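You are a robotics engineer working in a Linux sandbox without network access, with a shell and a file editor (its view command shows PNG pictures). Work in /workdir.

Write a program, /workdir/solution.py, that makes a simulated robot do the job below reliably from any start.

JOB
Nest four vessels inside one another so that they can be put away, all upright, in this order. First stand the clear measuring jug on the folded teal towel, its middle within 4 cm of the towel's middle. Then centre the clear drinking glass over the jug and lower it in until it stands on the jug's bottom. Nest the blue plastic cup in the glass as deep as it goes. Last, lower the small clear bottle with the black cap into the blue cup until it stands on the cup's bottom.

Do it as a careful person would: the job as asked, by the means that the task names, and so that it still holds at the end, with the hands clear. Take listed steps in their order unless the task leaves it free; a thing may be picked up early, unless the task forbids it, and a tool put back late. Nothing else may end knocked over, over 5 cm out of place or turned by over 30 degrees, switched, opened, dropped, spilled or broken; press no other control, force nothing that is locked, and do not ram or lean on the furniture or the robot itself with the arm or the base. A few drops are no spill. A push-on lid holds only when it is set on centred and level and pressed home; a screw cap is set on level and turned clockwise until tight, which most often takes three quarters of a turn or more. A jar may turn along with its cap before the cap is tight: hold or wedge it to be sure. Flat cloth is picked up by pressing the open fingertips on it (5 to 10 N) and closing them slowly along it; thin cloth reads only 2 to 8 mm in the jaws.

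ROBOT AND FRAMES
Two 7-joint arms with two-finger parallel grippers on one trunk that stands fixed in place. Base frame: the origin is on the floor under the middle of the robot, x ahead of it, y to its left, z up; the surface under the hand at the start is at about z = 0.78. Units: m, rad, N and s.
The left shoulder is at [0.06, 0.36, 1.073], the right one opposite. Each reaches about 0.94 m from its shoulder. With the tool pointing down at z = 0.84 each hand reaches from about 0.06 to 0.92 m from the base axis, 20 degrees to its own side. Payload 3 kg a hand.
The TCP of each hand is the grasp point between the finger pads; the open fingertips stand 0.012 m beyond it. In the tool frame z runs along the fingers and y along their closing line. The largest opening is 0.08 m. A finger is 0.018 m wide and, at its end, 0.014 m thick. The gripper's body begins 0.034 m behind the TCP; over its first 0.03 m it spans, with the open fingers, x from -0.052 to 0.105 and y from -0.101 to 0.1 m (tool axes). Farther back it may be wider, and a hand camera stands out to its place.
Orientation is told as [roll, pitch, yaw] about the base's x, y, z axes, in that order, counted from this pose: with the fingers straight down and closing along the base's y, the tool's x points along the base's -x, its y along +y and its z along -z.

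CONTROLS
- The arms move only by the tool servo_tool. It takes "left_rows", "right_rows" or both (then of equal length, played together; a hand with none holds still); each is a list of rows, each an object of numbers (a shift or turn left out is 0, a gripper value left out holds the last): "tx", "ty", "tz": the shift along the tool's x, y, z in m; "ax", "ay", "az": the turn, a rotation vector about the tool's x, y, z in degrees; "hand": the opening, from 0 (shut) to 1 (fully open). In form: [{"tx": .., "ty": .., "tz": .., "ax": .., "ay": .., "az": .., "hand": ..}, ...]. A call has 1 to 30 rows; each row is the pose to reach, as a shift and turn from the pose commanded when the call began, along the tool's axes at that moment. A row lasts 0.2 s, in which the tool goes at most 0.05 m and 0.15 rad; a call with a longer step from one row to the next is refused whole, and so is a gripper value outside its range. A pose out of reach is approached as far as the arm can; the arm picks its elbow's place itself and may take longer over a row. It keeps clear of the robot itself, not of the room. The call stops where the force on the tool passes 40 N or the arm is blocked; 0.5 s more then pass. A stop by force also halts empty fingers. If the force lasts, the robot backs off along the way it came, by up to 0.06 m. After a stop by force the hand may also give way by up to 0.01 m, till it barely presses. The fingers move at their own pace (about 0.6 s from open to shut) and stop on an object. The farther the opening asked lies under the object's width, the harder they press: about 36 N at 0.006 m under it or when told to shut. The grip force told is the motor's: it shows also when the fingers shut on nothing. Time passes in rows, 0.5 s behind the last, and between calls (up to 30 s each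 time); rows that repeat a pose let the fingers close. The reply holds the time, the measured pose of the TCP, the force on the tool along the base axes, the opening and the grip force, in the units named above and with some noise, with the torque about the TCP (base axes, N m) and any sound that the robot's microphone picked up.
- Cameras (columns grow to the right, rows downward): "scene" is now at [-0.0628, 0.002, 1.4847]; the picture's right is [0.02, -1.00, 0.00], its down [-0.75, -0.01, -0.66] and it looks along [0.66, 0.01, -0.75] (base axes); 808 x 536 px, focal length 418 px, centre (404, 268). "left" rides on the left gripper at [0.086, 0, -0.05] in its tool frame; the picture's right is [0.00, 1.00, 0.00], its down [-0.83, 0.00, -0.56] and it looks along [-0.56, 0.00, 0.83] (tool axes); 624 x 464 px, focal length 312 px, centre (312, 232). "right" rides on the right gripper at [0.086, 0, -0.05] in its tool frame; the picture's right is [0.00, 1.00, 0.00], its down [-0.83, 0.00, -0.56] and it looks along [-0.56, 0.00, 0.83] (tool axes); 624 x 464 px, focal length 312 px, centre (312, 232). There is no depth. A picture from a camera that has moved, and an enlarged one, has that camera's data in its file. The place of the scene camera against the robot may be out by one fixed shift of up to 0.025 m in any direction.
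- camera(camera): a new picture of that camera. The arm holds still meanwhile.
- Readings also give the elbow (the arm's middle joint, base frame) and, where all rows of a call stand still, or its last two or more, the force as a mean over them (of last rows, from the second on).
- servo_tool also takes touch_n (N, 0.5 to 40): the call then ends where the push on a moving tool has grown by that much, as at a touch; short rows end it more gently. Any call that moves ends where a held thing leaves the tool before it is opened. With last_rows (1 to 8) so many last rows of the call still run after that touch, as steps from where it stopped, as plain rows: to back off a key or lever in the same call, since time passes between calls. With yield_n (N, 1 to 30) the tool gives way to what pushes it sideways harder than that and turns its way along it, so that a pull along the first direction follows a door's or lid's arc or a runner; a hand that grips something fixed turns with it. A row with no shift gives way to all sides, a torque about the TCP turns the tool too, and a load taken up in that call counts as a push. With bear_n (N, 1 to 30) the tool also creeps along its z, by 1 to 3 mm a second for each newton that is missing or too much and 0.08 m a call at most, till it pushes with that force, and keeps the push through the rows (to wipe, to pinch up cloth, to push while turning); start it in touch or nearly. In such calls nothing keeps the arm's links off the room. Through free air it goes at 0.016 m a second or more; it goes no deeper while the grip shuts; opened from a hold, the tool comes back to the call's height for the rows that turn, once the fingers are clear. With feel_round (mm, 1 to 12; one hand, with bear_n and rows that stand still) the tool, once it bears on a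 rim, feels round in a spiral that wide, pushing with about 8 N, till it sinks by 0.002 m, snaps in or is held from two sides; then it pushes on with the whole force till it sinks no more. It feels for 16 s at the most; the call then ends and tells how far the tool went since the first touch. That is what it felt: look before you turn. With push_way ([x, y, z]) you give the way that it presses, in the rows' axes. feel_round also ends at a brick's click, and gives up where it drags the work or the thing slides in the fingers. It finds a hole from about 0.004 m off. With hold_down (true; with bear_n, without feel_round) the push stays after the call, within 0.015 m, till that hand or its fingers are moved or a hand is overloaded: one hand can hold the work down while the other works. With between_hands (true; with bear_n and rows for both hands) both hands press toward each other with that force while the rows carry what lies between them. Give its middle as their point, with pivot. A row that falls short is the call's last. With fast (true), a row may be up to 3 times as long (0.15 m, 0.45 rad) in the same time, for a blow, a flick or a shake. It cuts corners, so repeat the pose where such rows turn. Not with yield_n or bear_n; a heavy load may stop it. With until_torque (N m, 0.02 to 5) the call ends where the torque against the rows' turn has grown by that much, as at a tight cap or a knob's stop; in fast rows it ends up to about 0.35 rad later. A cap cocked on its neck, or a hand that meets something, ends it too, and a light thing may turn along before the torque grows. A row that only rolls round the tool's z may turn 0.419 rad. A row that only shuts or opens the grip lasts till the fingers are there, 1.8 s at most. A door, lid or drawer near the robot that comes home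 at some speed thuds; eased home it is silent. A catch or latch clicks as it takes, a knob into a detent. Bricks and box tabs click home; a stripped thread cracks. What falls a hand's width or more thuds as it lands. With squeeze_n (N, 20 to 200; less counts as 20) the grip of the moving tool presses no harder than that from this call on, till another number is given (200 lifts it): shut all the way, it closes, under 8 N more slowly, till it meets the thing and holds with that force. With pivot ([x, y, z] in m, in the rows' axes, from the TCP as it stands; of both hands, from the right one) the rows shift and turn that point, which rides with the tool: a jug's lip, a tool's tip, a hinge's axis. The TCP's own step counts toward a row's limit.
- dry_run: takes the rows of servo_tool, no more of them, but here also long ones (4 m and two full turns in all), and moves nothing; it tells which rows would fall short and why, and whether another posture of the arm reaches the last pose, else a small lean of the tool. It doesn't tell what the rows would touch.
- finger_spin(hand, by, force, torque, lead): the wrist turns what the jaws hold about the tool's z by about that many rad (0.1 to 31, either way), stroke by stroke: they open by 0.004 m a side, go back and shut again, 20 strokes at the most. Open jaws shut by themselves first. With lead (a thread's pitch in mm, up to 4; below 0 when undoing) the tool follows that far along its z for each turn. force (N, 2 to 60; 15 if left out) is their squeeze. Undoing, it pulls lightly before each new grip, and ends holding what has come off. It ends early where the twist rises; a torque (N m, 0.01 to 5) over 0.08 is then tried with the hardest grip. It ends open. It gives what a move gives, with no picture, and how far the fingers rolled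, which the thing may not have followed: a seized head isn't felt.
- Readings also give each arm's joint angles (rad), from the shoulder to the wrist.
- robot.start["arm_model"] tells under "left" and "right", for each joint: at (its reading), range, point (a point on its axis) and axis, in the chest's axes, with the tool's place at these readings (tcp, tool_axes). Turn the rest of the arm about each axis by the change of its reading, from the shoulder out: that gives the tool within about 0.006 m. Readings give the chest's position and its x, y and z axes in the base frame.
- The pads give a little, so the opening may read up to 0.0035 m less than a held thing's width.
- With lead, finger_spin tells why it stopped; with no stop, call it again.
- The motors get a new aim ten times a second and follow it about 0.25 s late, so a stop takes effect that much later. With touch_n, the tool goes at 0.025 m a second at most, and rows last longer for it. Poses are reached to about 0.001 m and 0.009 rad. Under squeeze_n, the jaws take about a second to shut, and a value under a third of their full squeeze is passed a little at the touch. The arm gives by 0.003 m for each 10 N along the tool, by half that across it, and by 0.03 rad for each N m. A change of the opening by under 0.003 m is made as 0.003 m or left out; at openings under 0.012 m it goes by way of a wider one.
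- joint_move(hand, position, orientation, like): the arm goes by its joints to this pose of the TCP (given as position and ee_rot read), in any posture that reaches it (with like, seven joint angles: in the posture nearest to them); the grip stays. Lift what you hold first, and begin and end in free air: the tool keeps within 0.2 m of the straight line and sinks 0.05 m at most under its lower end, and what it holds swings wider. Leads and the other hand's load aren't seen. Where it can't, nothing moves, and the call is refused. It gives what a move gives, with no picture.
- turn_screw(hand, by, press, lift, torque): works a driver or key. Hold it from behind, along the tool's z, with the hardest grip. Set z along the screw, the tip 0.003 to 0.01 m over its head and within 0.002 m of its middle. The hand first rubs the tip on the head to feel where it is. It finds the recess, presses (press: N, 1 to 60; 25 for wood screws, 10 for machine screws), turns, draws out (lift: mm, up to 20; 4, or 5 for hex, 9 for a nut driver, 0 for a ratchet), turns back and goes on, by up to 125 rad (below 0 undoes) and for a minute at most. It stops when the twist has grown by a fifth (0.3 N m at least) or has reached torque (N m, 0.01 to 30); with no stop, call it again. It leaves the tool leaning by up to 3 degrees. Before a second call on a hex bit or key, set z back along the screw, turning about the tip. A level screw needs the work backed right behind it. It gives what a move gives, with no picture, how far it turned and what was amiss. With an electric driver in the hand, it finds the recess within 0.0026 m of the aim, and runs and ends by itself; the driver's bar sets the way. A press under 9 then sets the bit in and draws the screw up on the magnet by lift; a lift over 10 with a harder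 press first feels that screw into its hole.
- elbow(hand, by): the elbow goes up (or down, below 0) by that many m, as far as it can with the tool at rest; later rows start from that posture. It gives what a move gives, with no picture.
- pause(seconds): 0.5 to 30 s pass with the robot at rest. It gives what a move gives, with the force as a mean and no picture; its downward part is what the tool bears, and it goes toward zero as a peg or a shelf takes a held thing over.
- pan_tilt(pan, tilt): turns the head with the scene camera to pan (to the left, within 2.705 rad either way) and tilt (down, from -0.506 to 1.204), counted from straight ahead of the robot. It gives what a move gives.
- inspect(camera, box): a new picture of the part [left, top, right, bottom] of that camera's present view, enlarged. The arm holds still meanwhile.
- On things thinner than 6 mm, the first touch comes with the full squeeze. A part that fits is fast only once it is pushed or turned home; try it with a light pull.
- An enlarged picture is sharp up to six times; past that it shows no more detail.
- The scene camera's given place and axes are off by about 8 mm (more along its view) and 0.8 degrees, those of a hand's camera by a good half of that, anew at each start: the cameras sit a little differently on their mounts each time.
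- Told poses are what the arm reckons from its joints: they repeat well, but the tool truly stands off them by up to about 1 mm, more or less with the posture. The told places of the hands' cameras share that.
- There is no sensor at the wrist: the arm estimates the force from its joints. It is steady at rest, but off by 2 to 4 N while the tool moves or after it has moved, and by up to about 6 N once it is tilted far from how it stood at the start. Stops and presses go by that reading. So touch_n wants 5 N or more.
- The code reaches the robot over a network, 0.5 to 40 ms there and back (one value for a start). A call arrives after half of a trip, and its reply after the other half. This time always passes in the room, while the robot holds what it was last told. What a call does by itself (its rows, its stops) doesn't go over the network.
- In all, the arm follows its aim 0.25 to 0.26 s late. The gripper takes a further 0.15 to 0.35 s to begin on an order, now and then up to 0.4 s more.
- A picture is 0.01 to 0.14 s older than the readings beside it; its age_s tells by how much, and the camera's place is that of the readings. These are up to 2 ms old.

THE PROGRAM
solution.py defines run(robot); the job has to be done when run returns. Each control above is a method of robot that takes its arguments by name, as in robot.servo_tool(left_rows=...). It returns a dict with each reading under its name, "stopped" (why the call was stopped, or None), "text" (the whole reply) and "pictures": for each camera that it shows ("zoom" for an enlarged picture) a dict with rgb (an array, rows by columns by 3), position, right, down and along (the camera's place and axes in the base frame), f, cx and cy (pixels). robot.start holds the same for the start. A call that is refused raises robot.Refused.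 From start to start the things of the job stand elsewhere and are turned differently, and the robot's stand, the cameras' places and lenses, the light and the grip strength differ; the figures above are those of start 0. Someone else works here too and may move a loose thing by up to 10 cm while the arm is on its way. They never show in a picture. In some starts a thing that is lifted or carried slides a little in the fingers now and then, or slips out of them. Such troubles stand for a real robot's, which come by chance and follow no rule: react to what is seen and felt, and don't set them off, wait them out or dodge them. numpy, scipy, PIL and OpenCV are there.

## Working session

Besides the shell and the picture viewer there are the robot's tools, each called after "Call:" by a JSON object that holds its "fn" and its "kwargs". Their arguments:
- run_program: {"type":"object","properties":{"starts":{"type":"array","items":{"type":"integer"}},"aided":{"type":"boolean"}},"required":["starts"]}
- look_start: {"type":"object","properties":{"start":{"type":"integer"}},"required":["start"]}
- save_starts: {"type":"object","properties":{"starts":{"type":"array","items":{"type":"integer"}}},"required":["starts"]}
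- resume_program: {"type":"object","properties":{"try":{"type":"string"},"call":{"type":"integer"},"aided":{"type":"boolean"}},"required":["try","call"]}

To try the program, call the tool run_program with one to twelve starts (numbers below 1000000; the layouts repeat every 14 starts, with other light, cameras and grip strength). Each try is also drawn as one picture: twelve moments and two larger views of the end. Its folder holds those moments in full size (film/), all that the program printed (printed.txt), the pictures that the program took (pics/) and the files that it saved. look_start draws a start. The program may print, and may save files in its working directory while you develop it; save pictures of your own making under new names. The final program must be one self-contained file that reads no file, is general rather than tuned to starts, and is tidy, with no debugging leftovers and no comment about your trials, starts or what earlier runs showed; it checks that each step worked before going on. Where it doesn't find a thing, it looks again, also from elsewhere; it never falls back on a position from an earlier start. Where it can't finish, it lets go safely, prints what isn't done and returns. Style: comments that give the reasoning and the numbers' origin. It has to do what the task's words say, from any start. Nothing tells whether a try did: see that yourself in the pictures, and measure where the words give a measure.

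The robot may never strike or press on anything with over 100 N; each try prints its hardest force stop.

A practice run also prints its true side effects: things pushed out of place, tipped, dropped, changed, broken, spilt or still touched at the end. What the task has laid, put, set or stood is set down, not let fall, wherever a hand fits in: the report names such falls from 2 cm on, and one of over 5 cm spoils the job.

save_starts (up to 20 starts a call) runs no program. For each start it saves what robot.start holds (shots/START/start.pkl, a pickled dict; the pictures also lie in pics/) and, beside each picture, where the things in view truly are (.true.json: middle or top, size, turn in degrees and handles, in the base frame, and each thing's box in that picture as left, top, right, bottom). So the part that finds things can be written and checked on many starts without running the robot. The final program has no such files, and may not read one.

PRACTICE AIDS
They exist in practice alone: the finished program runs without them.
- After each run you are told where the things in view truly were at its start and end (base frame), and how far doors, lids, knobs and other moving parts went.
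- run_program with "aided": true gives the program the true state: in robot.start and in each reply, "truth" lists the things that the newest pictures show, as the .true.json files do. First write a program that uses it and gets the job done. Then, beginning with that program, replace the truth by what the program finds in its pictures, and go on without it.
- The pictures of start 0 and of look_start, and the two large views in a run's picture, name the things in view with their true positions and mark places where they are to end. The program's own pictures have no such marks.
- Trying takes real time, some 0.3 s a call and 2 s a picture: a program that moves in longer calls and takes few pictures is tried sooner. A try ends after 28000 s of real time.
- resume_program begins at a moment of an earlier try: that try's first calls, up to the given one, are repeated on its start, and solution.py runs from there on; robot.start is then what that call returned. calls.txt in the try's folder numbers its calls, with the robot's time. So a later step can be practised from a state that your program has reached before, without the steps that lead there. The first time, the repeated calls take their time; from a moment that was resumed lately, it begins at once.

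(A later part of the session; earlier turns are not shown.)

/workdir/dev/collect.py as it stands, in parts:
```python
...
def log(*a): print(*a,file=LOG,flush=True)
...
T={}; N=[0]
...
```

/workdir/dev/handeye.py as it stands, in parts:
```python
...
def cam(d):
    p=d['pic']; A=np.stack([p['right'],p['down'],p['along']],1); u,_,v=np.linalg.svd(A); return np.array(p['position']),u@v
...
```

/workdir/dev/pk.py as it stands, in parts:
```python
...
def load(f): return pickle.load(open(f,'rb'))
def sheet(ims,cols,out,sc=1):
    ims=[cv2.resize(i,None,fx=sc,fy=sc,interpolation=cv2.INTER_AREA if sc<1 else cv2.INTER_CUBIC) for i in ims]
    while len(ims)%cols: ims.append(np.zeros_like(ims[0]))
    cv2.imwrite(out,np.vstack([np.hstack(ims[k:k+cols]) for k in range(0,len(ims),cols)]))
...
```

```bash
cd /workdir && cat dev/pk.py dev/handeye.py && ls runs/008_start0 && cat shots/0/pics/*left*.json | head -c 3000
```

```text
import pickle,glob,cv2,numpy as np,sys
def load(f): return pickle.load(open(f,'rb'))
def sheet(ims,cols,out,sc=1):
    ims=[cv2.resize(i,None,fx=sc,fy=sc,interpolation=cv2.INTER_AREA if sc<1 else cv2.INTER_CUBIC) for i in ims]
    while len(ims)%cols: ims.append(np.zeros_like(ims[0]))
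    cv2.imwrite(out,np.vstack([np.hstack(ims[k:k+cols]) for k in range(0,len(ims),cols)]))
def lab(f,im=None):
    im=(load(f)['pic']['rgb'] if im is None else im)[:,:,::-1].copy(); cv2.putText(im,f[5:-4].replace('start',''),(5,15),0,0.5,(0,0,255),1); return im
if __name__=='__main__': sheet([lab(f) for f in sys.argv[4:]],int(sys.argv[2]),sys.argv[1],float(sys.argv[3]))
import sys; sys.path.insert(0,'dev')
from pk import *
from scipy.spatial.transform import Rotation as Rot
from scipy.optimize import least_squares
R0=np.diag([-1.,1,-1])
def tool(d): h=d['side']; return np.array(d['rd'][h+'_position']),Rot.from_euler('xyz',d['rd'][h+'_ee_rot']).as_matrix()@R0
def cam(d):
    p=d['pic']; A=np.stack([p['right'],p['down'],p['along']],1); u,_,v=np.linalg.svd(A); return np.array(p['position']),u@v
def corrected(d,x):
    c,A=cam(d); return c+A@x[:3],A@Rot.from_rotvec(x[3:6]).as_matrix()
def calibrate(ds):
    sift=cv2.SIFT_create(contrastThreshold=0.01); K=[]
    for d in ds:
        g=cv2.cvtColor(d['pic']['rgb'],cv2.COLOR_RGB2GRAY); m=np.full(g.shape,255,np.uint8); m[295:,:215]=0; m[295:,410:]=0; m[440:]=0
        k,de=sift.detectAndCompute(g,m); K.append((np.array([q.pt for q in k])-0.25,de))
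    M=[]; f=ds[0]['pic']['f']
    for i in range(len(ds)):
        for j in range(i):
            ms=[a for a,b in cv2.BFMatcher().knnMatch(K[i][1],K[j][1],k=2) if a.distance<0.75*b.distance]
            n=lambda P:np.c_[(P+0.5-[312,232]),np.full(len(P),f)]
            if len(ms)>5: M.append((i,j,n(K[i][0][[a.queryIdx for a in ms]]),n(K[j][0][[a.trainIdx for a in ms]])))
    def res(x,full=False):
        C=[corrected(d,x) for d in ds]; out=[];Zs=[]
        for i,j,a,b in M:
            ra=a@C[i][1].T; rb=b@C[j][1].T; t=C[j][0]-C[i][0]
            na=np.cross(t,rb); nb=np.cross(t,ra)
            e=np.einsum('ij,ij->i',ra,na)/np.sqrt(np.sum((na@C[i][1][:,:2])**2,1)+np.sum((nb@C[j][1][:,:2])**2,1))
            out.append(e)
            s=np.einsum('ij,ij->i',np.cross(t,rb),np.cross(ra,rb))/np.sum(np.cross(ra,rb)**2,1); Zs.append(C[i][0]+ra*s[:,None])
        return (np.concatenate(out),np.concatenate(Zs)) if full else np.concatenate(out)
    x=np.zeros(6)
    for sc in (3,1,0.4):
        r=least_squares(res,x,loss='cauchy',f_scale=sc,x_scale=[.003]*3+[.005]*3); x=r.x
    e,P=res(x,True); ok=abs(e)<0.7; z=P[ok,2]; z=z[abs(z-0.78)<0.006]
    cov=np.linalg.inv(r.jac.T@r.jac)*0.3**2
    return x,len(e),ok.sum(),np.std(e[ok]),np.median(z),len(z),np.sqrt(np.diag(cov))
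if __name__=='__main__':
    out={}
    for run in sorted(glob.glob('runs/00[78]*')):
        fs=sorted(glob.glob(run+'/*.pkl'))
        for side,sel in (('left',fs[:6]+fs[12:15]),('right',fs[6:12])):
            ds=[load(f) for f in sel if 'fing' not in f]
            x,n,k,s,z,nz,sd=calibrate(ds); out[run,side]=x
            print(run[5:],side,np.round(x[:3]*1e3,1),np.round(np.degrees(x[3:]),2),n,k,round(s,2),'z',round(z,4),nz,np.round(sd[:3]*1e3,1),np.round(np.degrees(sd[3:]),2))
    pickle.dump(out,open('dev/handeye.pkl','wb'))
    d=load(fs[0]); p,R=tool(d); c,A=cam(d); print(R.T@(c-p),R.T@A)
01_survey.pkl
02_survey.pkl
03_fing.pkl
04_survey.pkl
05_calib.pkl
06_calib.pkl
07_survey.pkl
08_survey.pkl
09_fing.pkl
10_survey.pkl
11_calib.pkl
12_calib.pkl
13_towel.pkl
14_jugtop.pkl
15_jughover.pkl
16_jugheld.pkl
17_juglift.pkl
18_jugarrive.pkl
19_nestL.pkl
20_nest0.pkl
21_high0.pkl
22_hover0.pkl
23_held0.pkl
24_arrive0.pkl
25_deep0.pkl
26_down0.pkl
27_nest1.pkl
28_nesthigh1.pkl
29_high1.pkl
30_hover1.pkl
31_held1.pkl
32_arrive1.pkl
33_deep1.pkl
34_down1.pkl
35_nest2.pkl
36_nesthigh2.pkl
37_high2.pkl
38_hover2.pkl
39_held2.pkl
40_arrive2.pkl
41_deep2.pkl
42_down2.pkl
43_nest3.pkl
44_nesthigh3.pkl
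calls.txt
film
film.png
log.txt
pics
printed.txt
solution.py
{"position": [0.4187, 0.1634, 1.2527], "right": [-0.001, 1.0, 0.0003], "down": [0.8279, 0.0007, 0.5609], "along": [0.5609, 0.0008, -0.8279], "f": 312.4, "cx": 312.0, "cy": 232.0, "age_s": 0.02}{"time_s": 0.0, "things": [{"name": "measuring jug", "centre": [0.685, 0.391, 0.852], "size": [0.173, 0.12, 0.145], "yaw": -56.0, "tilt": 0, "foot_top_z": [0.78, 0.925], "handles": [[0.73, 0.324, 0.86]], "box": [399, 170, 540, 279]}, {"name": "folded hand towel", "centre": [0.658, 0.138, 0.807], "size": [0.238, 0.176, 0.055], "yaw": -89.0, "tilt": 0, "foot_top_z": [0.77, 0.843], "box": [220, 139, 369, 242]}, {"name": "tooth glass", "centre": [0.803, -0.355, 0.845], "size": [0.088, 0.086, 0.13], "yaw": 21.0, "tilt": 0, "foot_top_z": [0.78, 0.91], "box": [0, 239, 65, 319]}, {"name": "plastic cup", "centre": [0.677, -0.446, 0.83], "size": [0.074, 0.072, 0.1], "yaw": 33.0, "tilt": 0, "foot_top_z": [0.78, 0.88]}, {"name": "travel bottle", "centre": [0.66, -0.35, 0.819], "size": [0.048, 0.048, 0.078], "yaw": -180.0, "tilt": 0, "foot_top_z": [0.78, 0.858], "box": [0, 173, 26, 211]}, {"name": "travel bottle cap", "centre": [0.66, -0.35, 0.854], "size": [0.033, 0.033, 0.015], "yaw": 180.0, "tilt": 0, "foot_top_z": [0.846, 0.861]}]}
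```

```bash
cd /workdir && python3 dev/pk.py dev/a.png 3 0.9 runs/008_start0/0[12478]*.pkl runs/008_start0/10*.pkl && python3 dev/pk.py dev/b.png 3 0.9 runs/008_start4/1[3459]*.pkl runs/008_start4/2[012]*.pkl runs/008_start4/2[78]*.pkl
```

```text
(no output)
```

View /workdir/dev/a.png

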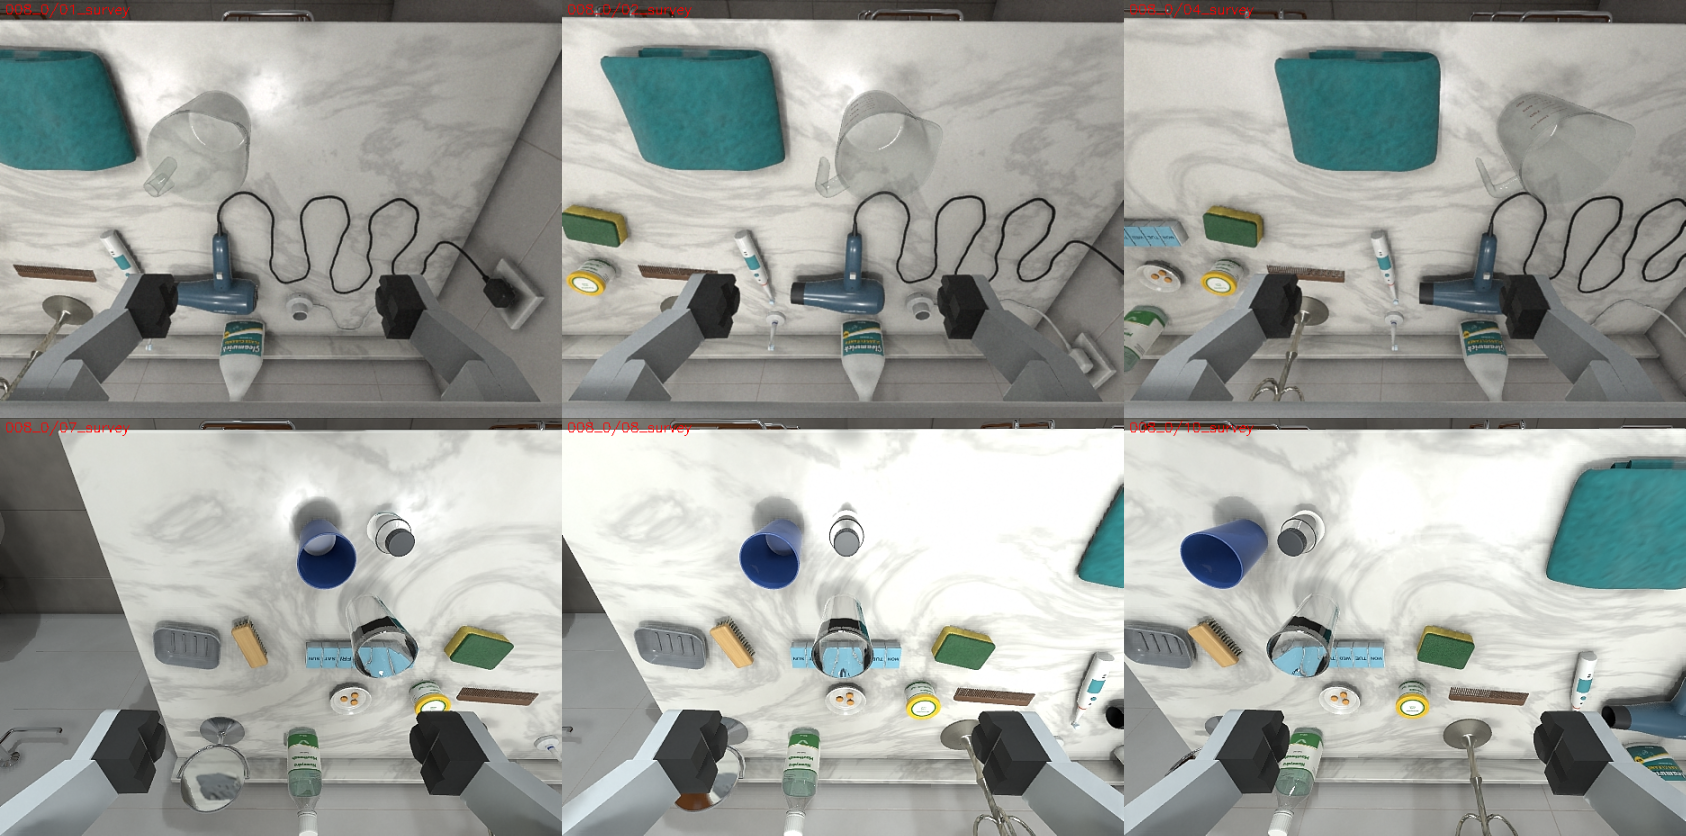

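View /workdir/dev/b.png

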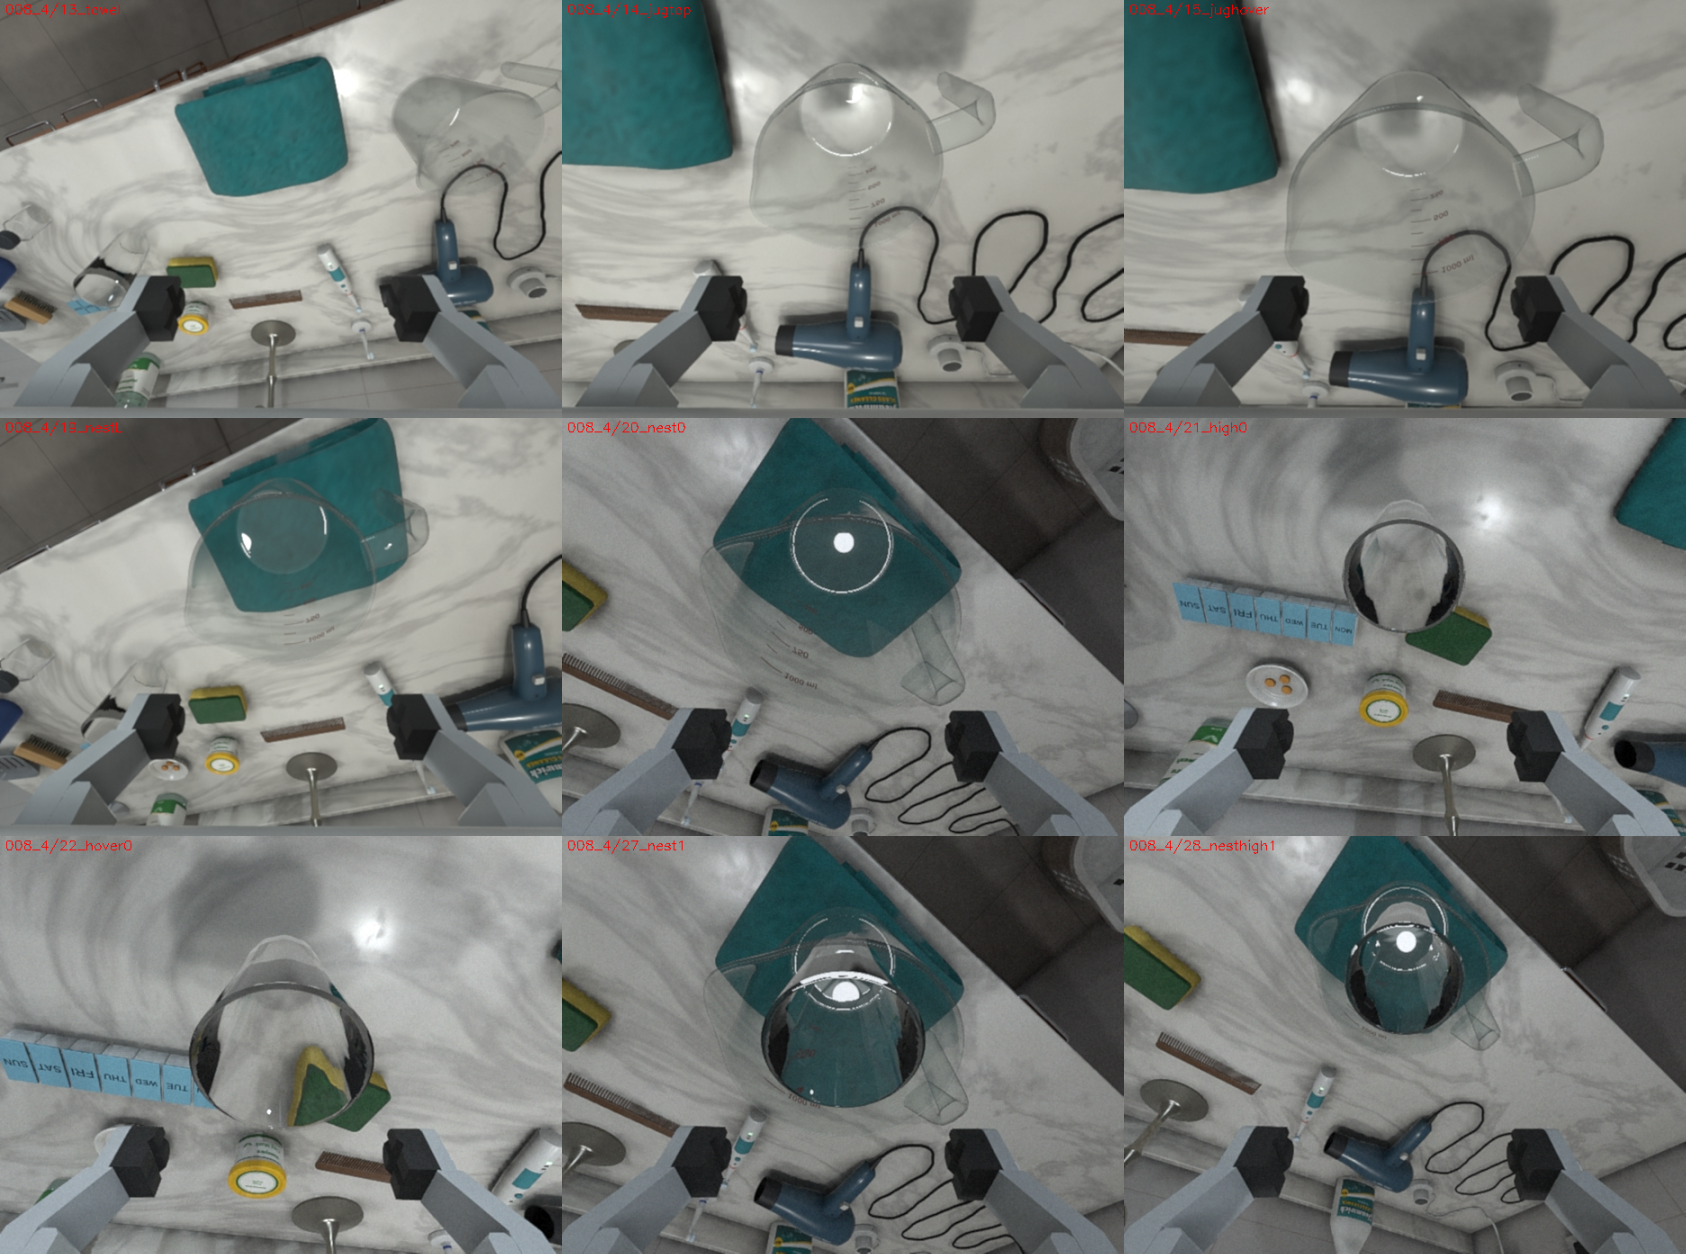

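```bash
cd /workdir && cat > /tmp/p.py <<'E'
import sys; sys.path.insert(0,'dev')
from pk import *
ims=[]
for f in ['runs/008_start0/08_survey.pkl','runs/008_start4/02_survey.pkl']:
    im=load(f)['pic']['rgb'][:,:,::-1]
    g=(255*(im/255.)**0.55).astype(np.uint8)
    ims+= [g[280:440,90:250],g[280:440,380:540]]
    im=load(f.replace('08_survey','09_fing').replace('02_survey','03_fing'))['pic']['rgb'][:,:,::-1]
    g=(255*(im/255.)**0.55).astype(np.uint8)
    ims+= [g[280:440,232:392]]
sheet(ims,3,'dev/a.png',3.6)
E
python3 /tmp/p.py
```

```text
(no output)
```

View /workdir/dev/a.png

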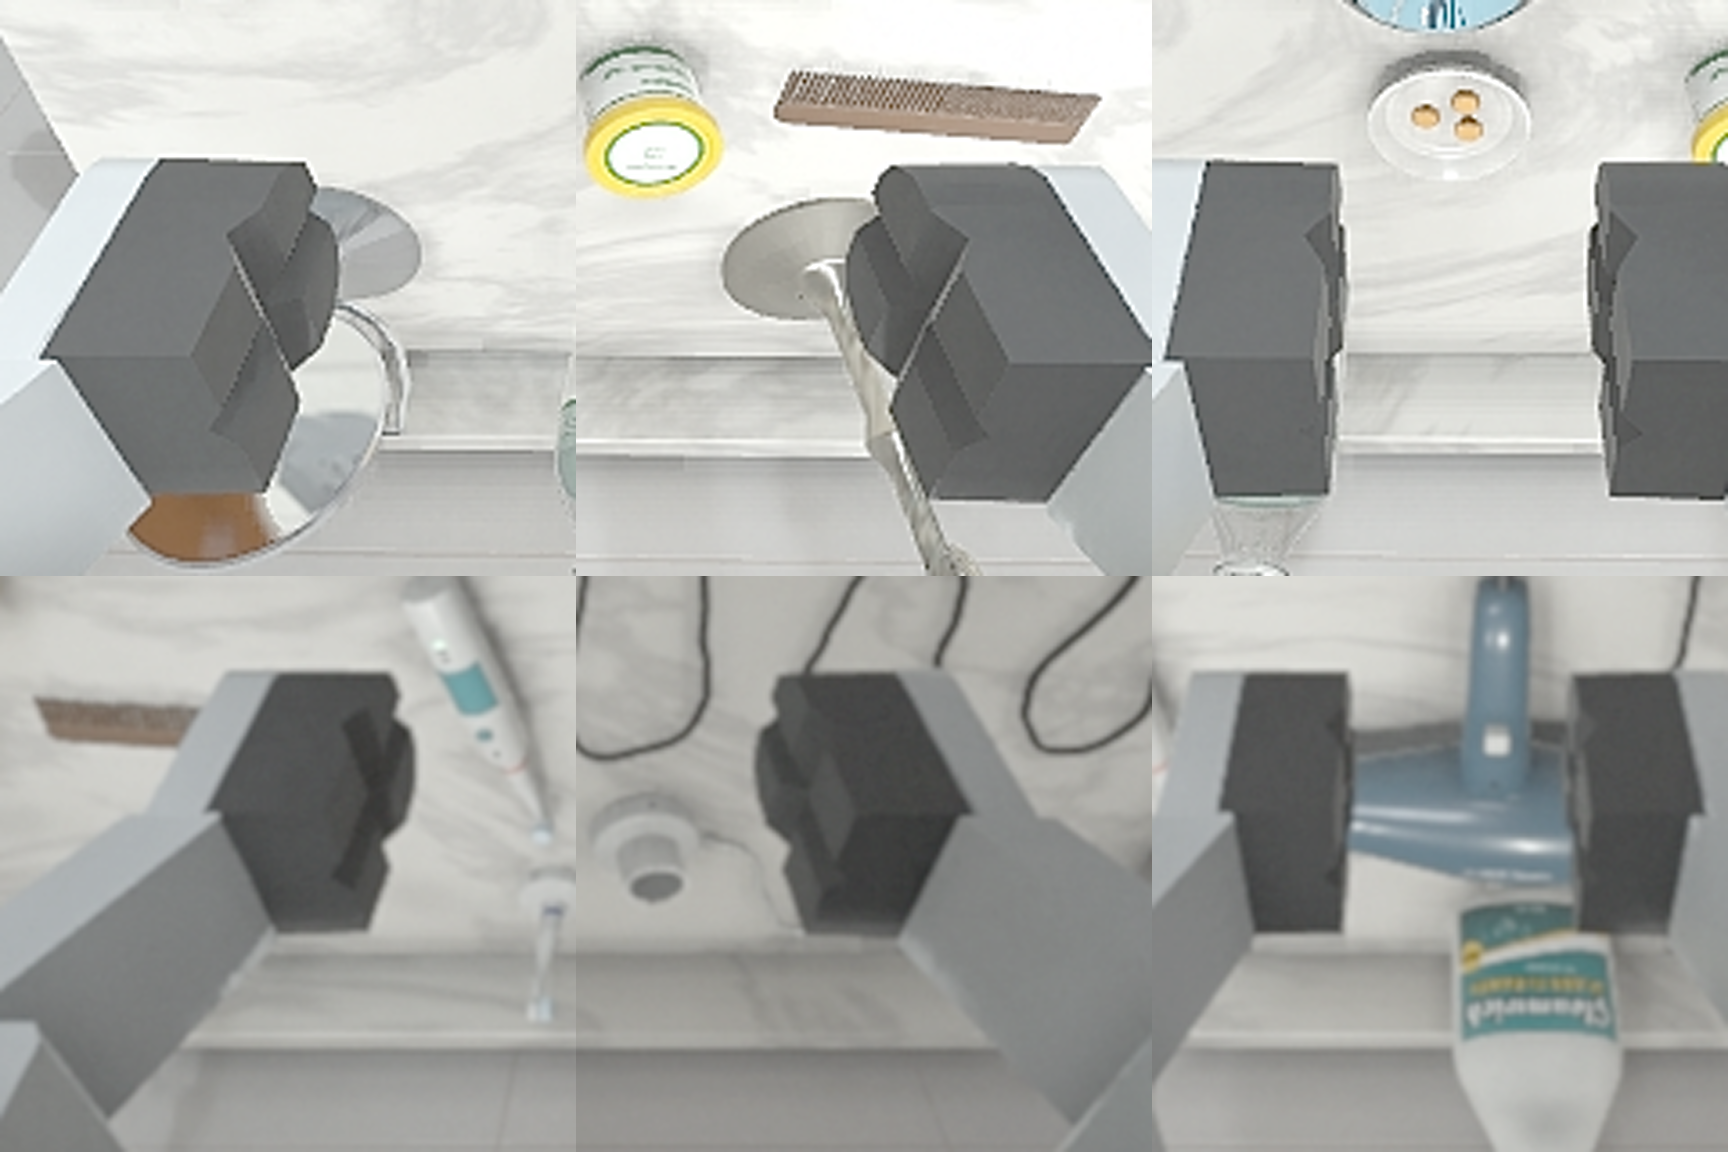

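```bash
cd /workdir && ls runs/008_start0/pics | head -8; ls runs/008_start0/pics | wc -l; grep -n "grip" runs/008_start0/log.txt | head; grep -h "grip 0.0[28] " runs/00[78]*/log.txt | head -0; for r in runs/00[78]*; do grep "grip" $r/log.txt | head -4 | awk '{printf "%s ", $3}'; echo $r; done
cat > dev/padfit.py <<'E'
import sys; sys.path.insert(0,'dev')
from pk import *
from scipy.spatial.transform import Rotation as Rot
from scipy.optimize import least_squares
from scipy.ndimage import map_coordinates
C0=np.array([0.0863,0,-0.050]); A0=np.array([[0,-0.8269,-0.5623],[1,0,0],[0,-0.5623,0.8269]]); u,_,v=np.linalg.svd(A0); A0=u@v
def proj(P,x,f):
    q=(P-C0-A0@x[:3])@A0@Rot.from_rotvec(x[3:6]).as_matrix(); return q[...,:2]/q[...,2:]*f+[311.5,231.5]
def model(m,w):
    a,zt,zb,t1,t1b,t2,t2b,ab,zbb=m; k=np.linspace(0.15,0.85,12)[:,None]; P=[];N=[]
    for s in (-1,1):
        for p,q,n in (((a,0.002,zt),(a,0.009,zt),(0,0,1)),((a,t1,zt),(a,t1b,zb),(0,1,0)),((a,t2,zb),(-a,t2b,zb),(0,1,0)),((-ab,0.001,zbb),(-ab,0.009,zbb),(-1,0,0))):
            P.append((np.array(p)+k*(np.array(q)-p)+[0,w/2,0])*[1,s,1]); N.append(np.tile(np.array(n)*[1,s,1],(len(k),1)))
    return np.array(P),np.array(N,float)
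M0=np.array([0.0087,0.012,-0.0065,0.010,0.010,0.010,0.010,0.0087,-0.0065])
def gray(d): return cv2.GaussianBlur(d['pic']['rgb'].astype(np.float32).mean(2),(0,0),0.8)
def samp(g,uv): return map_coordinates(g,[uv[...,1],uv[...,0]],order=1,mode='nearest')
def normals(m,w,x,f):
    P,N=model(m,w); uv=proj(P,x,f); t=uv[:,-1]-uv[:,0]; n=np.stack([-t[:,1],t[:,0]],1); n/=np.linalg.norm(n,axis=1)[:,None]
    n*=np.sign(np.sum((proj(P+N*1e-3,x,f)-uv)[:,0]*n,1))[:,None]; return uv,n[:,None]
def coarse(obs,m,f):
    G=np.stack(np.meshgrid(np.arange(-8,8.1,0.7),np.arange(-10,10.1,0.7),np.arange(-18,18.1,1.5)),-1).reshape(-1,3)*1e-3; sc=0
    for g,w in obs:
        lg=np.log(cv2.GaussianBlur(g,(0,0),1)+10); P,N=model(m,w); P=P[:,::4]; _,n=normals(m,w,np.zeros(6),f)
        q=((P-C0)@A0)[None]-G[:,None,None]; uv=q[...,:2]/q[...,2:]*f+[311.5,231.5]
        sc=sc+np.clip(samp(lg,uv+2.5*n)-samp(lg,uv-2.5*n),-.5,.5).mean((1,2))
    return np.r_[G[np.argmax(sc)],0,0,0],sc.max()/len(obs)
def snap(g,m,w,x,f,rng=4):
    uv,n=normals(m,w,x,f); s=np.arange(-rng,rng+.01,0.1); pts=uv[:,:,None]+n[:,:,None]*s[:,None]
    d=samp(g,pts+n[:,:,None]*.7)-samp(g,pts-n[:,:,None]*.7); i=d.argmax(2)
    return uv+n*s[i][...,None],n,d.max(2)>6
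if __name__=='__main__':
    data={}
    for run in sorted(glob.glob('runs/00[78]*')):
        if run.endswith(('007_start0','007_start4')): continue
        fs=sorted(glob.glob(run+'/*.pkl')); ws=[float(l.split()[2]) for l in open(run+'/log.txt') if l.startswith('grip')][:4]
        for side,sel,w2 in (('left',fs[:6],ws[0]),('right',fs[6:12],ws[2])):
            ds=[load(f) for f in sel]; f=ds[0]['pic']['f']; obs=[(gray(d),w2 if 'fing' in n else 0.08) for d,n in zip(ds,sel)]
            x,sc=coarse(obs,M0,f); data[run,side]=dict(obs=obs,f=f,x=x)
    m=M0.copy()
    for it in range(3):
        for D in data.values(): D['E']=[snap(g,m,w,D['x'],D['f'],4 if it==0 else 2) for g,w in D['obs']]
        def res1(m,x,D): return np.concatenate([np.sum((proj(model(m,w)[0],x,D['f'])-e)*n,2)[ok] for (g,w),(e,n,ok) in zip(D['obs'],D['E'])])
        for rep in range(3):
            for D in data.values(): D['x']=least_squares(lambda x:np.r_[res1(m,x,D),x[3:]/0.005],D['x'],loss='soft_l1',f_scale=0.3,x_scale=1e-3).x
            m=least_squares(lambda m:np.concatenate([res1(m,D['x'],D) for D in data.values()]),m,loss='soft_l1',f_scale=0.3,x_scale=1e-3).x
        print(np.round(m*1e3,2))
    he=pickle.load(open('dev/handeye.pkl','rb'))
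    for k,D in data.items():
        print(k[0][5:],k[1],D['f'],np.round(D['x'][:3]*1e3,1),np.round(np.degrees(D['x'][3:]),2),'med',np.round(np.median(abs(res1(m,D['x'],D))),2),'| sift',np.round(he[k][:3]*1e3,1),np.round(np.degrees(he[k][3:]),2))
    pickle.dump((m,{k:dict(x=D['x'],f=D['f'],E=D['E'],w=[w for g,w in D['obs']]) for k,D in data.items()}),open('dev/pads.pkl','wb'))
E
time python3 dev/padfit.py
```

```text
000_left.json
000_left.png
000_right.json
000_right.png
000_scene.json
000_scene.png
002_left.json
002_left.png
94
3:grip 0.02 0.0198 0.1 [-3.2, -1.6, -0.6] t 5.1 None
4:grip 0.08 0.0801 0.0 [-3.3, -1.7, -0.6] t 6.7 None
11:grip 0.02 0.0198 0.1 [-0.3, 1.4, 0.7] t 19.9 None
12:grip 0.08 0.0801 0.0 [-0.2, 1.4, 0.7] t 21.2 None
26:grip 0.05 0.0495 0.1 [-1.4, 1.4, 0.9] t 40.1 None
27:grip 0.056 0.0557 0.1 [-1.4, 1.4, 0.9] t 41.0 None
28:grip 0.062 0.0596 0.0 [-1.3, 1.4, 0.9] t 42.0 None
29:grip 0.08 0.0596 0.1 [-1.4, 1.3, 1.0] t 47.5 None
37:grip 0.03 0.0297 0.1 [0.1, 1.2, -2.1] t 55.5 None
52:grip 0.056 0.0506 0.0 [0.2, 2.2, 2.2] t 77.6 None
0.0198 0.0801 0.0198 0.0801 runs/007_start0
0.0203 0.08 0.0205 0.08 runs/007_start1
0.0198 0.0794 0.0202 0.08 runs/007_start2
0.0204 0.08 0.0202 0.08 runs/007_start3
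0.0205 0.0799 0.0202 0.0799 runs/007_start4
0.0198 0.08 0.0203 0.0798 runs/007_start5
0.0205 0.08 0.0203 0.08 runs/007_start8
0.0198 0.0801 0.0198 0.0801 runs/008_start0
0.0204 0.0799 0.0196 0.0799 runs/008_start10
0.0198 0.08 0.02 0.08 runs/008_start13
0.0205 0.0799 0.0202 0.0799 runs/008_start4
0.02 0.0799 0.0196 0.0795 runs/008_start7
[ 9.97 10.24 -7.59  9.63  9.2   9.14  7.63  8.57 -6.66]
[10.1  10.09 -7.97  9.53  9.17  8.59  7.29  8.04 -6.98]
[10.1  10.08 -7.95  9.49  9.24  8.48  7.39  7.67 -7.2 ]
007_start1 left 312.4 [-2.2  2.5 -2.8] [ 3.24 -0.4   0.42] med 0.14 | sift [-2.5 -2.3  1.9] [ 0.5  -0.31  0.42]
007_start1 right 312.4 [ 0.4  3.5 -0.7] [ 3.22 -0.12 -0.09] med 0.12 | sift [-2.  -0.9  0.9] [ 0.24  0.11 -0.38]
007_start2 left 312.4 [ 2.6  7.2 -0.1] [ 3.    0.01 -0.21] med 0.36 | sift [2.4 1.6 4.8] [-0.02  0.01 -0.2 ]
007_start2 right 312.4 [0.5 4.7 2.8] [ 2.71  0.31 -0.41] med 0.18 | sift [ 1.  -2.9  9.9] [-0.1   0.34 -0.59]
007_start3 left 312.4 [  0.9   3.5 -15.4] [3.21 0.19 0.01] med 0.18 | sift [  1.   -2.7 -10.8] [0.11 0.17 0.14]
007_start3 right 312.4 [ 2.2  7.2 -5.3] [3.23 0.49 0.46] med 0.14 | sift [ 2.1 -0.1 -0.5] [0.21 0.56 0.34]
007_start5 left 312.4 [ 1.5  3.1 -0.4] [ 2.67 -0.04  0.28] med 0.19 | sift [ 1.3 -0.1  4. ] [0.17 0.01 0.3 ]
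007_start5 right 312.4 [3.7 7.6 1.7] [2.47 0.24 0.22] med 0.24 | sift [3.1 1.4 5. ] [-0.52  0.31  0.14]
007_start8 left 312.4 [1.8 5.4 1.4] [2.71 0.11 0.37] med 0.18 | sift [2.6 0.2 6.3] [-0.13  0.06  0.37]
007_start8 right 312.4 [ 1.7  5.7 -6.2] [ 2.67 -0.32 -0.2 ] med 0.19 | sift [ 1.3  0.6 -2.2] [-0.2  -0.33 -0.24]
008_start0 left 312.4 [  1.1  11.6 -15.6] [ 2.77  0.22 -0.26] med 0.15 | sift [  0.2   4.2 -10. ] [-0.52  0.17 -0.09]
008_start0 right 312.4 [-1.7  9.7  6.8] [ 2.43 -0.35 -0.11] med 0.15 | sift [-1.6  4.4 11. ] [-0.25 -0.36 -0.17]
008_start10 left 312.4 [ 0.1  6.3 -6.8] [3.26 0.11 0.26] med 0.21 | sift [-0.4  0.6 -1.2] [0.37 0.17 0.34]
008_start10 right 312.4 [ -1.2   5.4 -14.8] [ 3.2   0.2  -0.21] med 0.14 | sift [ 0.1  0.3 -8.1] [ 0.13 -0.05 -0.19]
008_start13 left 312.4 [ 0.8  0.7 -6.1] [ 2.87 -0.55  0.23] med 0.2 | sift [ 0.7 -7.1  1.6] [ 0.04 -0.46  0.21]
008_start13 right 312.4 [  4.2   3.8 -12. ] [ 3.38 -0.36  0.15] med 0.15 | sift [ 4.  -2.8 -7. ] [ 0.03 -0.23 -0.02]
008_start4 left 312.4 [ -1.2  11.8 -13.5] [ 2.96 -0.38  0.01] med 0.18 | sift [ -0.7   7.5 -10.2] [-0.3  -0.47  0.1 ]
008_start4 right 312.4 [ 1.4  7.9 -7.7] [ 3.25 -0.02 -0.56] med 0.15 | sift [ 1.6 -0.2  2.2] [ 0.12 -0.15 -0.6 ]
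008_start7 left 312.4 [-1.1  3.4 -0.6] [2.61 0.02 0.14] med 0.21 | sift [-1.   1.   0.1] [-0.21  0.04  0.16]
008_start7 right 312.4 [1.2 0.3 5.6] [ 3.02  0.32 -0.2 ] med 0.29 | sift [-0.4 -4.   7.5] [ 0.22  0.33 -0.18]
real	0m18.077s
user	0m21.214s
sys	0m0.400s
```

```bash
cd /workdir && cat > /tmp/p.py <<'E'
import sys; sys.path.insert(0,'dev')
from pk import *
ims=[]
for r in ['008_start7','008_start10','007_start3']:
  for n in ['hover1','hover2','nest2','nest3']:
    im=load(glob.glob(f'runs/{r}/*_{n}.pkl')[0])['pic']['rgb'][:,:,::-1]
    ims+= [im[100:360,182:442]]
sheet(ims,4,'dev/a.png',1.6)
E
python3 /tmp/p.py
```

```text
(no output)
```

View /workdir/dev/a.png

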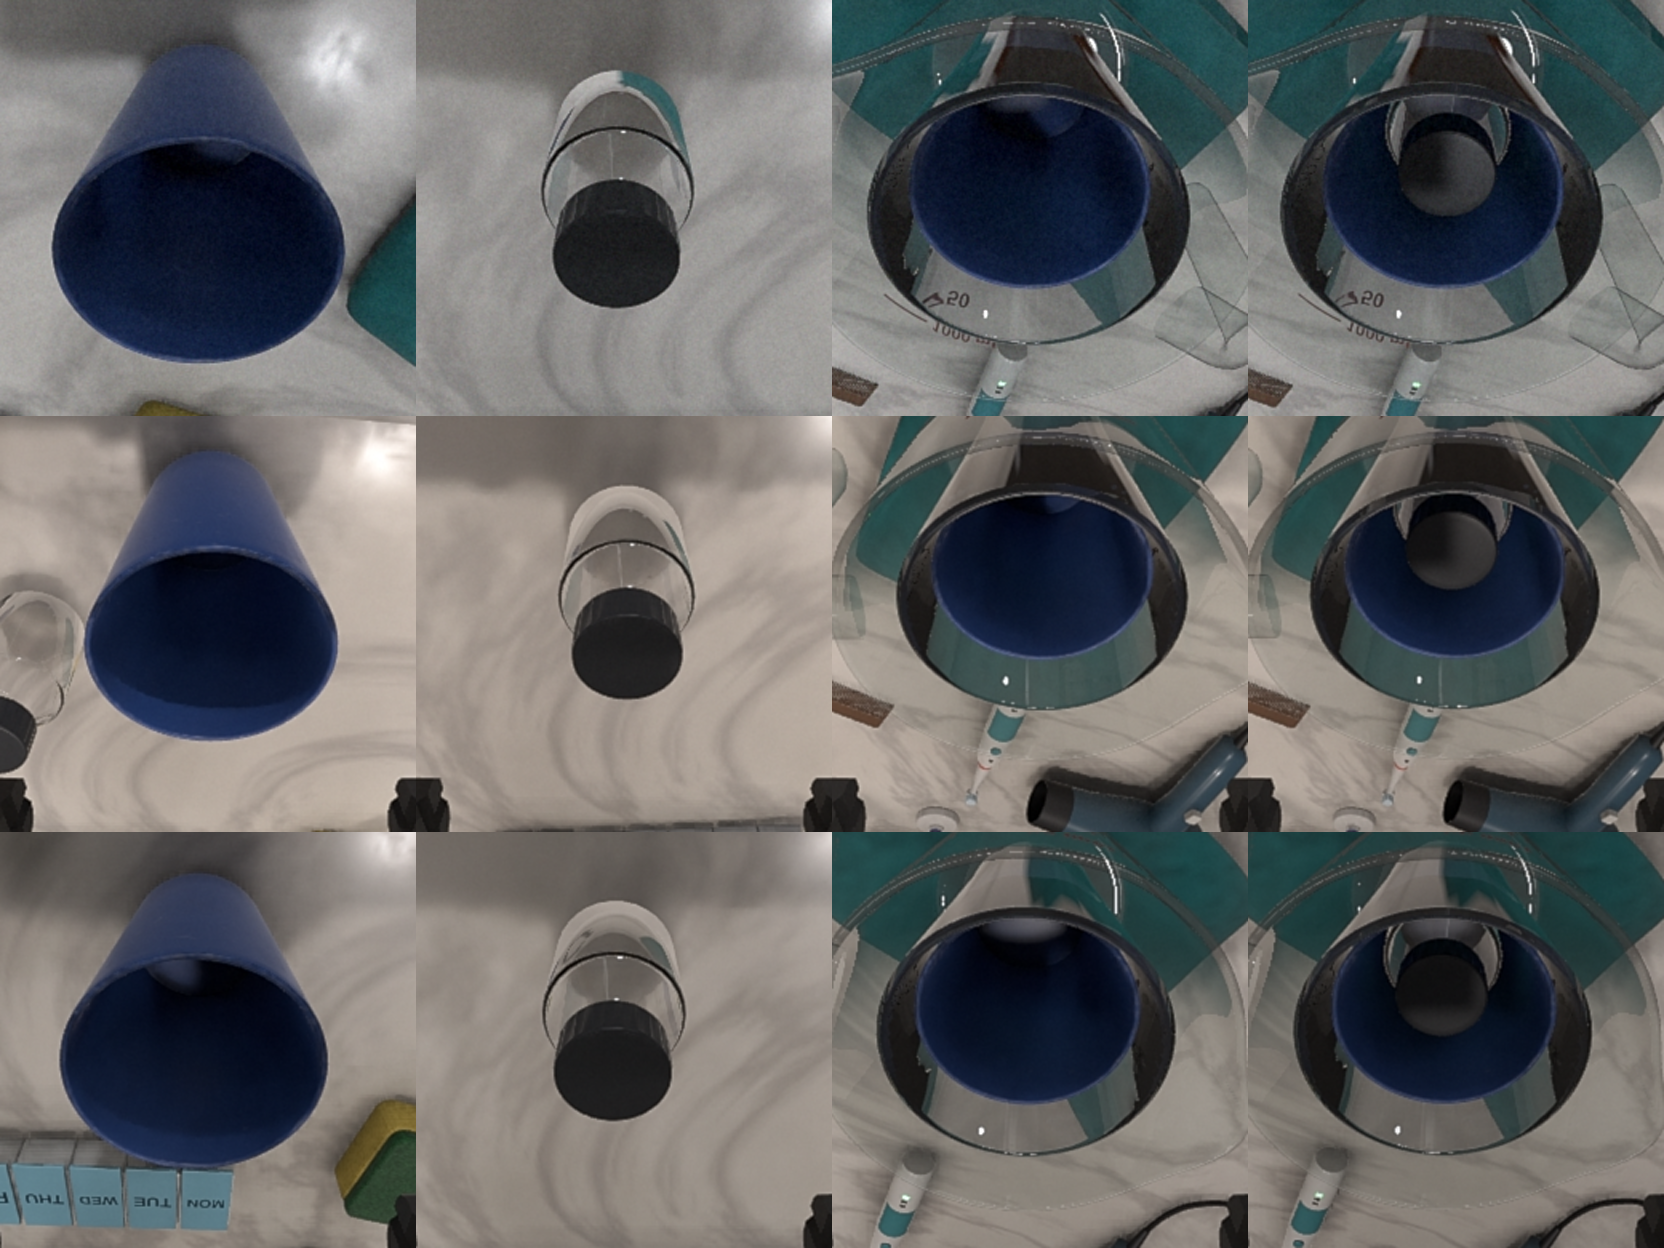

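```bash
cd /workdir && cat > dev/gauge.py <<'E'
import sys; sys.path.insert(0,'dev')
from padfit import *
from handeye import cam
m,PD=pickle.load(open('dev/pads.pkl','rb'))
def pose(d,x,g):
    c,A=cam(d); R=A@A0.T; p=c-R@C0; Rg=Rot.from_rotvec([0,g[2],0]).as_matrix()
    return p+R@(Rg@(C0+A0@x[:3])+[g[0],0,g[1]]),R@Rg@A0@Rot.from_rotvec(x[3:]).as_matrix()
def pr(P,c,A,f): q=(P-c)@A; return q[...,:2]/q[...,2:]*f+[311.5,231.5]
def outline(xy,sh,c,dr=0):
    r0,z0,r1,z1=sh; v=c[:2]-xy; ph=np.arctan2(v[1],v[0]); rho=r0+(r1-r0)*(c[2]-z0)/(z1-z0); al=np.arccos(np.clip(rho/np.linalg.norm(v),-1,1))
    k=np.linspace(-.9,.9,20); s=np.linspace(.2,.8,6)
    a=ph+np.r_[k*al,np.pi+k*(np.pi-al),al+0*s,-al+0*s]; h=np.r_[0*k,0*k+1,s,s]; r=r0+(r1-r0)*h+dr
    return np.c_[xy[0]+r*np.cos(a),xy[1]+r*np.sin(a),z0+(z1-z0)*h]
p=np.array([0,0.002,0, 0.027,0.78,0.036,0.88, 0.0165,0.846,0.0165,0.861]); 
he=pickle.load(open('dev/handeye.pkl','rb'))
p[2]=-np.mean([PD[k]['x'][3]-he[k][3] for k in PD]); print('pitch',np.degrees(p[2]))
O=[]
for (run,side),D in PD.items():
    if side=='left': continue
    fs=sorted(glob.glob(run+'/*.pkl'))
    for k,nm,names in ((0,'plastic cup',('high1','hover1')),(1,'travel bottle cap',('high2','hover2'))):
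        for f in fs[6:12]+[g for g in fs if g[:-4].split('_')[-1] in names]:
            d=load(f); O.append(dict(f=f,d=d,x=D['x'],k=k,xy=np.array(d['truth'][nm]['centre'][:2]),g=gray(d),he=he[run,side]))
# start from the mean offset to the SIFT result
r=least_squares(lambda g:np.concatenate([pose(o['d'],o['x'],[*g,p[2]])[0]-(cam(o['d'])[0]+cam(o['d'])[1]@o['he'][:3]) for o in O]),[0,0]); p[:2]=r.x; print(r.x)
for sg in (1,-1):
    o=O[0]; print(sg,Rot.from_matrix(cam(o['d'])[1].T@pose(o['d'],o['x'],[0,0,sg*p[2]])[1]).as_rotvec(degrees=True))
def uvs(p,o,dr=0):
    c,A=pose(o['d'],o['x'],p[:3]); return pr(outline(o['xy'],p[3+4*o['k']:7+4*o['k']],c,dr),c,A,312.4)
for it,rng in enumerate((7,4,3)):
    for o in O:
        uv=uvs(p,o); t=np.zeros_like(uv)
        for a,b in ((0,20),(20,40),(40,46),(46,52)): t[a:b]=np.gradient(uv[a:b],axis=0)
        n=np.c_[-t[:,1],t[:,0]]; n/=np.linalg.norm(n,axis=1)[:,None]+1e-9; n*=np.sign(np.sum((uvs(p,o,1e-3)-uv)*n,1))[:,None]
        s=np.arange(-rng,rng+.01,0.1); pts=uv[:,None]+n[:,None]*s[:,None]; dd=samp(o['g'],pts+n[:,None]*.7)-samp(o['g'],pts-n[:,None]*.7)
        o['e']=uv+n*s[dd.argmax(1)][:,None]; o['n']=n; o['ok']=(dd.max(1)>10)&(uv[:,0]>5)&(uv[:,0]<619)&(uv[:,1]>5)&(uv[:,1]<300)
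    res=lambda p:np.concatenate([np.sum((uvs(p,o)-o['e'])*o['n'],1)[o['ok']] for o in O])
    r=least_squares(res,p,loss='soft_l1',f_scale=1,x_scale=1e-3,max_nfev=15); p=r.x; print(np.round(p*1e3,2),np.degrees(p[2]),np.median(abs(r.fun)))
for o in O:
    if 'h' in o['f'].split('_')[-1]:
        xy0=o['xy'].copy()
        def r1(v): o['xy']=xy0+v[:2]; q=p.copy(); q[[4,6,8,10]]+=v[2]; return np.sum((uvs(q,o)-o['e'])*o['n'],1)[o['ok']]
        a=least_squares(lambda v:r1([*v,0]),[0,0],loss='soft_l1',x_scale=1e-3).x; b=least_squares(r1,[0,0,0],loss='soft_l1',x_scale=1e-3).x
        print(o['f'][5:],np.round(a*1e3,1),np.round(b*1e3,1))
pickle.dump(p,open('dev/gauge.pkl','wb'))
Rg=Rot.from_rotvec([0,p[2],0]).as_matrix(); a,zt,zb,t1,t1b,t2,t2b,ab,zbb=m
for q in ((a,0.002,zt),(a,t1,zt),(a,t1b,zb),(a,t2,zb),(-a,t2b,zb),(-ab,0.001,zbb)): print(np.round((Rg@q+[p[0],0,p[1]])*1e3,2))
E
time python3 dev/gauge.py
```

```text
pitch -2.9495445275191483
[-0.00051838  0.00299701]
1 [ 0.27170789 -0.11979353 -0.0820788 ]
-1 [ 6.17079378 -0.11546703 -0.08817675]
[-7.2000e-01  2.6200e+00 -5.0750e+01  2.7830e+01  7.7879e+02  3.6270e+01
  8.7887e+02  1.6480e+01  8.4607e+02  1.6410e+01  8.5943e+02] -2.907536554372332 0.6432570344000144
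[-7.0000e-01  2.7200e+00 -5.0800e+01  2.7910e+01  7.7887e+02  3.6350e+01
  8.7866e+02  1.6470e+01  8.4593e+02  1.6450e+01  8.5928e+02] -2.9104447515409104 0.615037081877054
[-7.1000e-01  2.7500e+00 -5.0770e+01  2.7950e+01  7.7895e+02  3.6390e+01
  8.7857e+02  1.6460e+01  8.4591e+02  1.6440e+01  8.5927e+02] -2.9091484165698187 0.6037435103844997
007_start1/28_high1.pkl [-0.  -0.5] [-0.5 -0.5  0.8]
007_start1/29_hover1.pkl [-0.2 -0.8] [-1.5 -0.6  1.9]
007_start1/36_high2.pkl [-0.5 -1.1] [-0.8 -1.1  0.8]
007_start1/37_hover2.pkl [-0.4 -0.8] [-1.4 -0.9  1.5]
007_start2/28_high1.pkl [1.1 1.1] [0.8 1.  0.5]
007_start2/29_hover1.pkl [1.2 0.4] [-0.8  0.4  1.9]
007_start2/36_high2.pkl [0.8 0.4] [0.6 0.4 0.6]
007_start2/37_hover2.pkl [0.4 0.3] [-0.5  0.2  1.5]
007_start3/28_high1.pkl [-0.3 -0.7] [-0.7 -0.7  0.9]
007_start3/29_hover1.pkl [-0.9 -0.9] [-1.3 -1.   0.8]
007_start3/36_high2.pkl [-0.5 -0.5] [-0.5 -0.5 -0.1]
007_start3/37_hover2.pkl [-0.4 -1.1] [-1.1 -1.1  1.1]
007_start5/28_high1.pkl [ 0.4 -0.6] [ 0.9 -0.7 -1.4]
007_start5/29_hover1.pkl [-0.1 -0.7] [-1.1 -0.5  1.4]
007_start5/36_high2.pkl [-0.  -0.3] [ 0.1 -0.4 -0.4]
007_start5/37_hover2.pkl [-0.2 -0.6] [-0.5 -0.6  0.4]
007_start8/28_high1.pkl [-0.4  0.8] [ 0.3  0.7 -1.2]
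007_start8/29_hover1.pkl [-1.1  0.7] [-1.5  0.7  0.4]
007_start8/36_high2.pkl [-0.7  0.3] [-0.1  0.3 -1.6]
007_start8/37_hover2.pkl [-0.8  0.5] [-0.9  0.5  0.1]
008_start0/29_high1.pkl [ 1.8 -0.4] [ 1.2 -0.3  1.2]
008_start0/30_hover1.pkl [ 0.7 -0.8] [-0.4 -0.7  1.6]
008_start0/37_high2.pkl [ 0.8 -1.4] [ 0.5 -1.5  1.2]
008_start0/38_hover2.pkl [ 0.3 -1. ] [-0.7 -1.1  1.6]
008_start10/29_high1.pkl [-0.2 -0. ] [-0.8 -0.1  1.3]
008_start10/30_hover1.pkl [ 1.6 -0.1] [-0.8 -0.1  2.5]
008_start10/37_high2.pkl [0.3 0.4] [ 0.3  0.4 -0.1]
008_start10/38_hover2.pkl [ 1.3 -0.1] [ 0.1 -0.1  1.8]
008_start13/29_high1.pkl [-1.3 -0.3] [-0.7 -0.3 -1.6]
008_start13/30_hover1.pkl [-2.3  0.1] [-2.7  0.1  0.7]
008_start13/37_high2.pkl [-2.4  0.4] [-1.8  0.4 -1.9]
008_start13/38_hover2.pkl [-1.5  0.4] [-1.6  0.4  0.2]
008_start4/29_high1.pkl [0.1 0.5] [-0.4  0.5  1.2]
008_start4/30_hover1.pkl [1.3 0.4] [-1.1  0.9  2.2]
008_start4/37_high2.pkl [-0.3  0.6] [-0.3  0.6  0.1]
008_start4/38_hover2.pkl [0.4 0.7] [-0.7  0.7  1.8]
008_start7/31_high1.pkl [ 0.1 -1.8] [-0.7 -1.8  1.7]
008_start7/32_hover1.pkl [-0.5 -1.1] [-0.8 -1.1  1.3]
008_start7/39_high2.pkl [ 0.6 -1.7] [ 0.9 -1.8 -1. ]
008_start7/40_hover2.pkl [-0.2 -0.9] [-0.9 -0.9  1. ]
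[ 8.87  2.   13.33]
[ 8.87  9.49 13.33]
[ 9.78  9.24 -4.68]
[ 9.78  8.48 -4.68]
[-10.39   7.39  -5.71]
[-8.    1.   -4.83]
real	0m4.619s
user	0m5.486s
sys	0m0.338s
```

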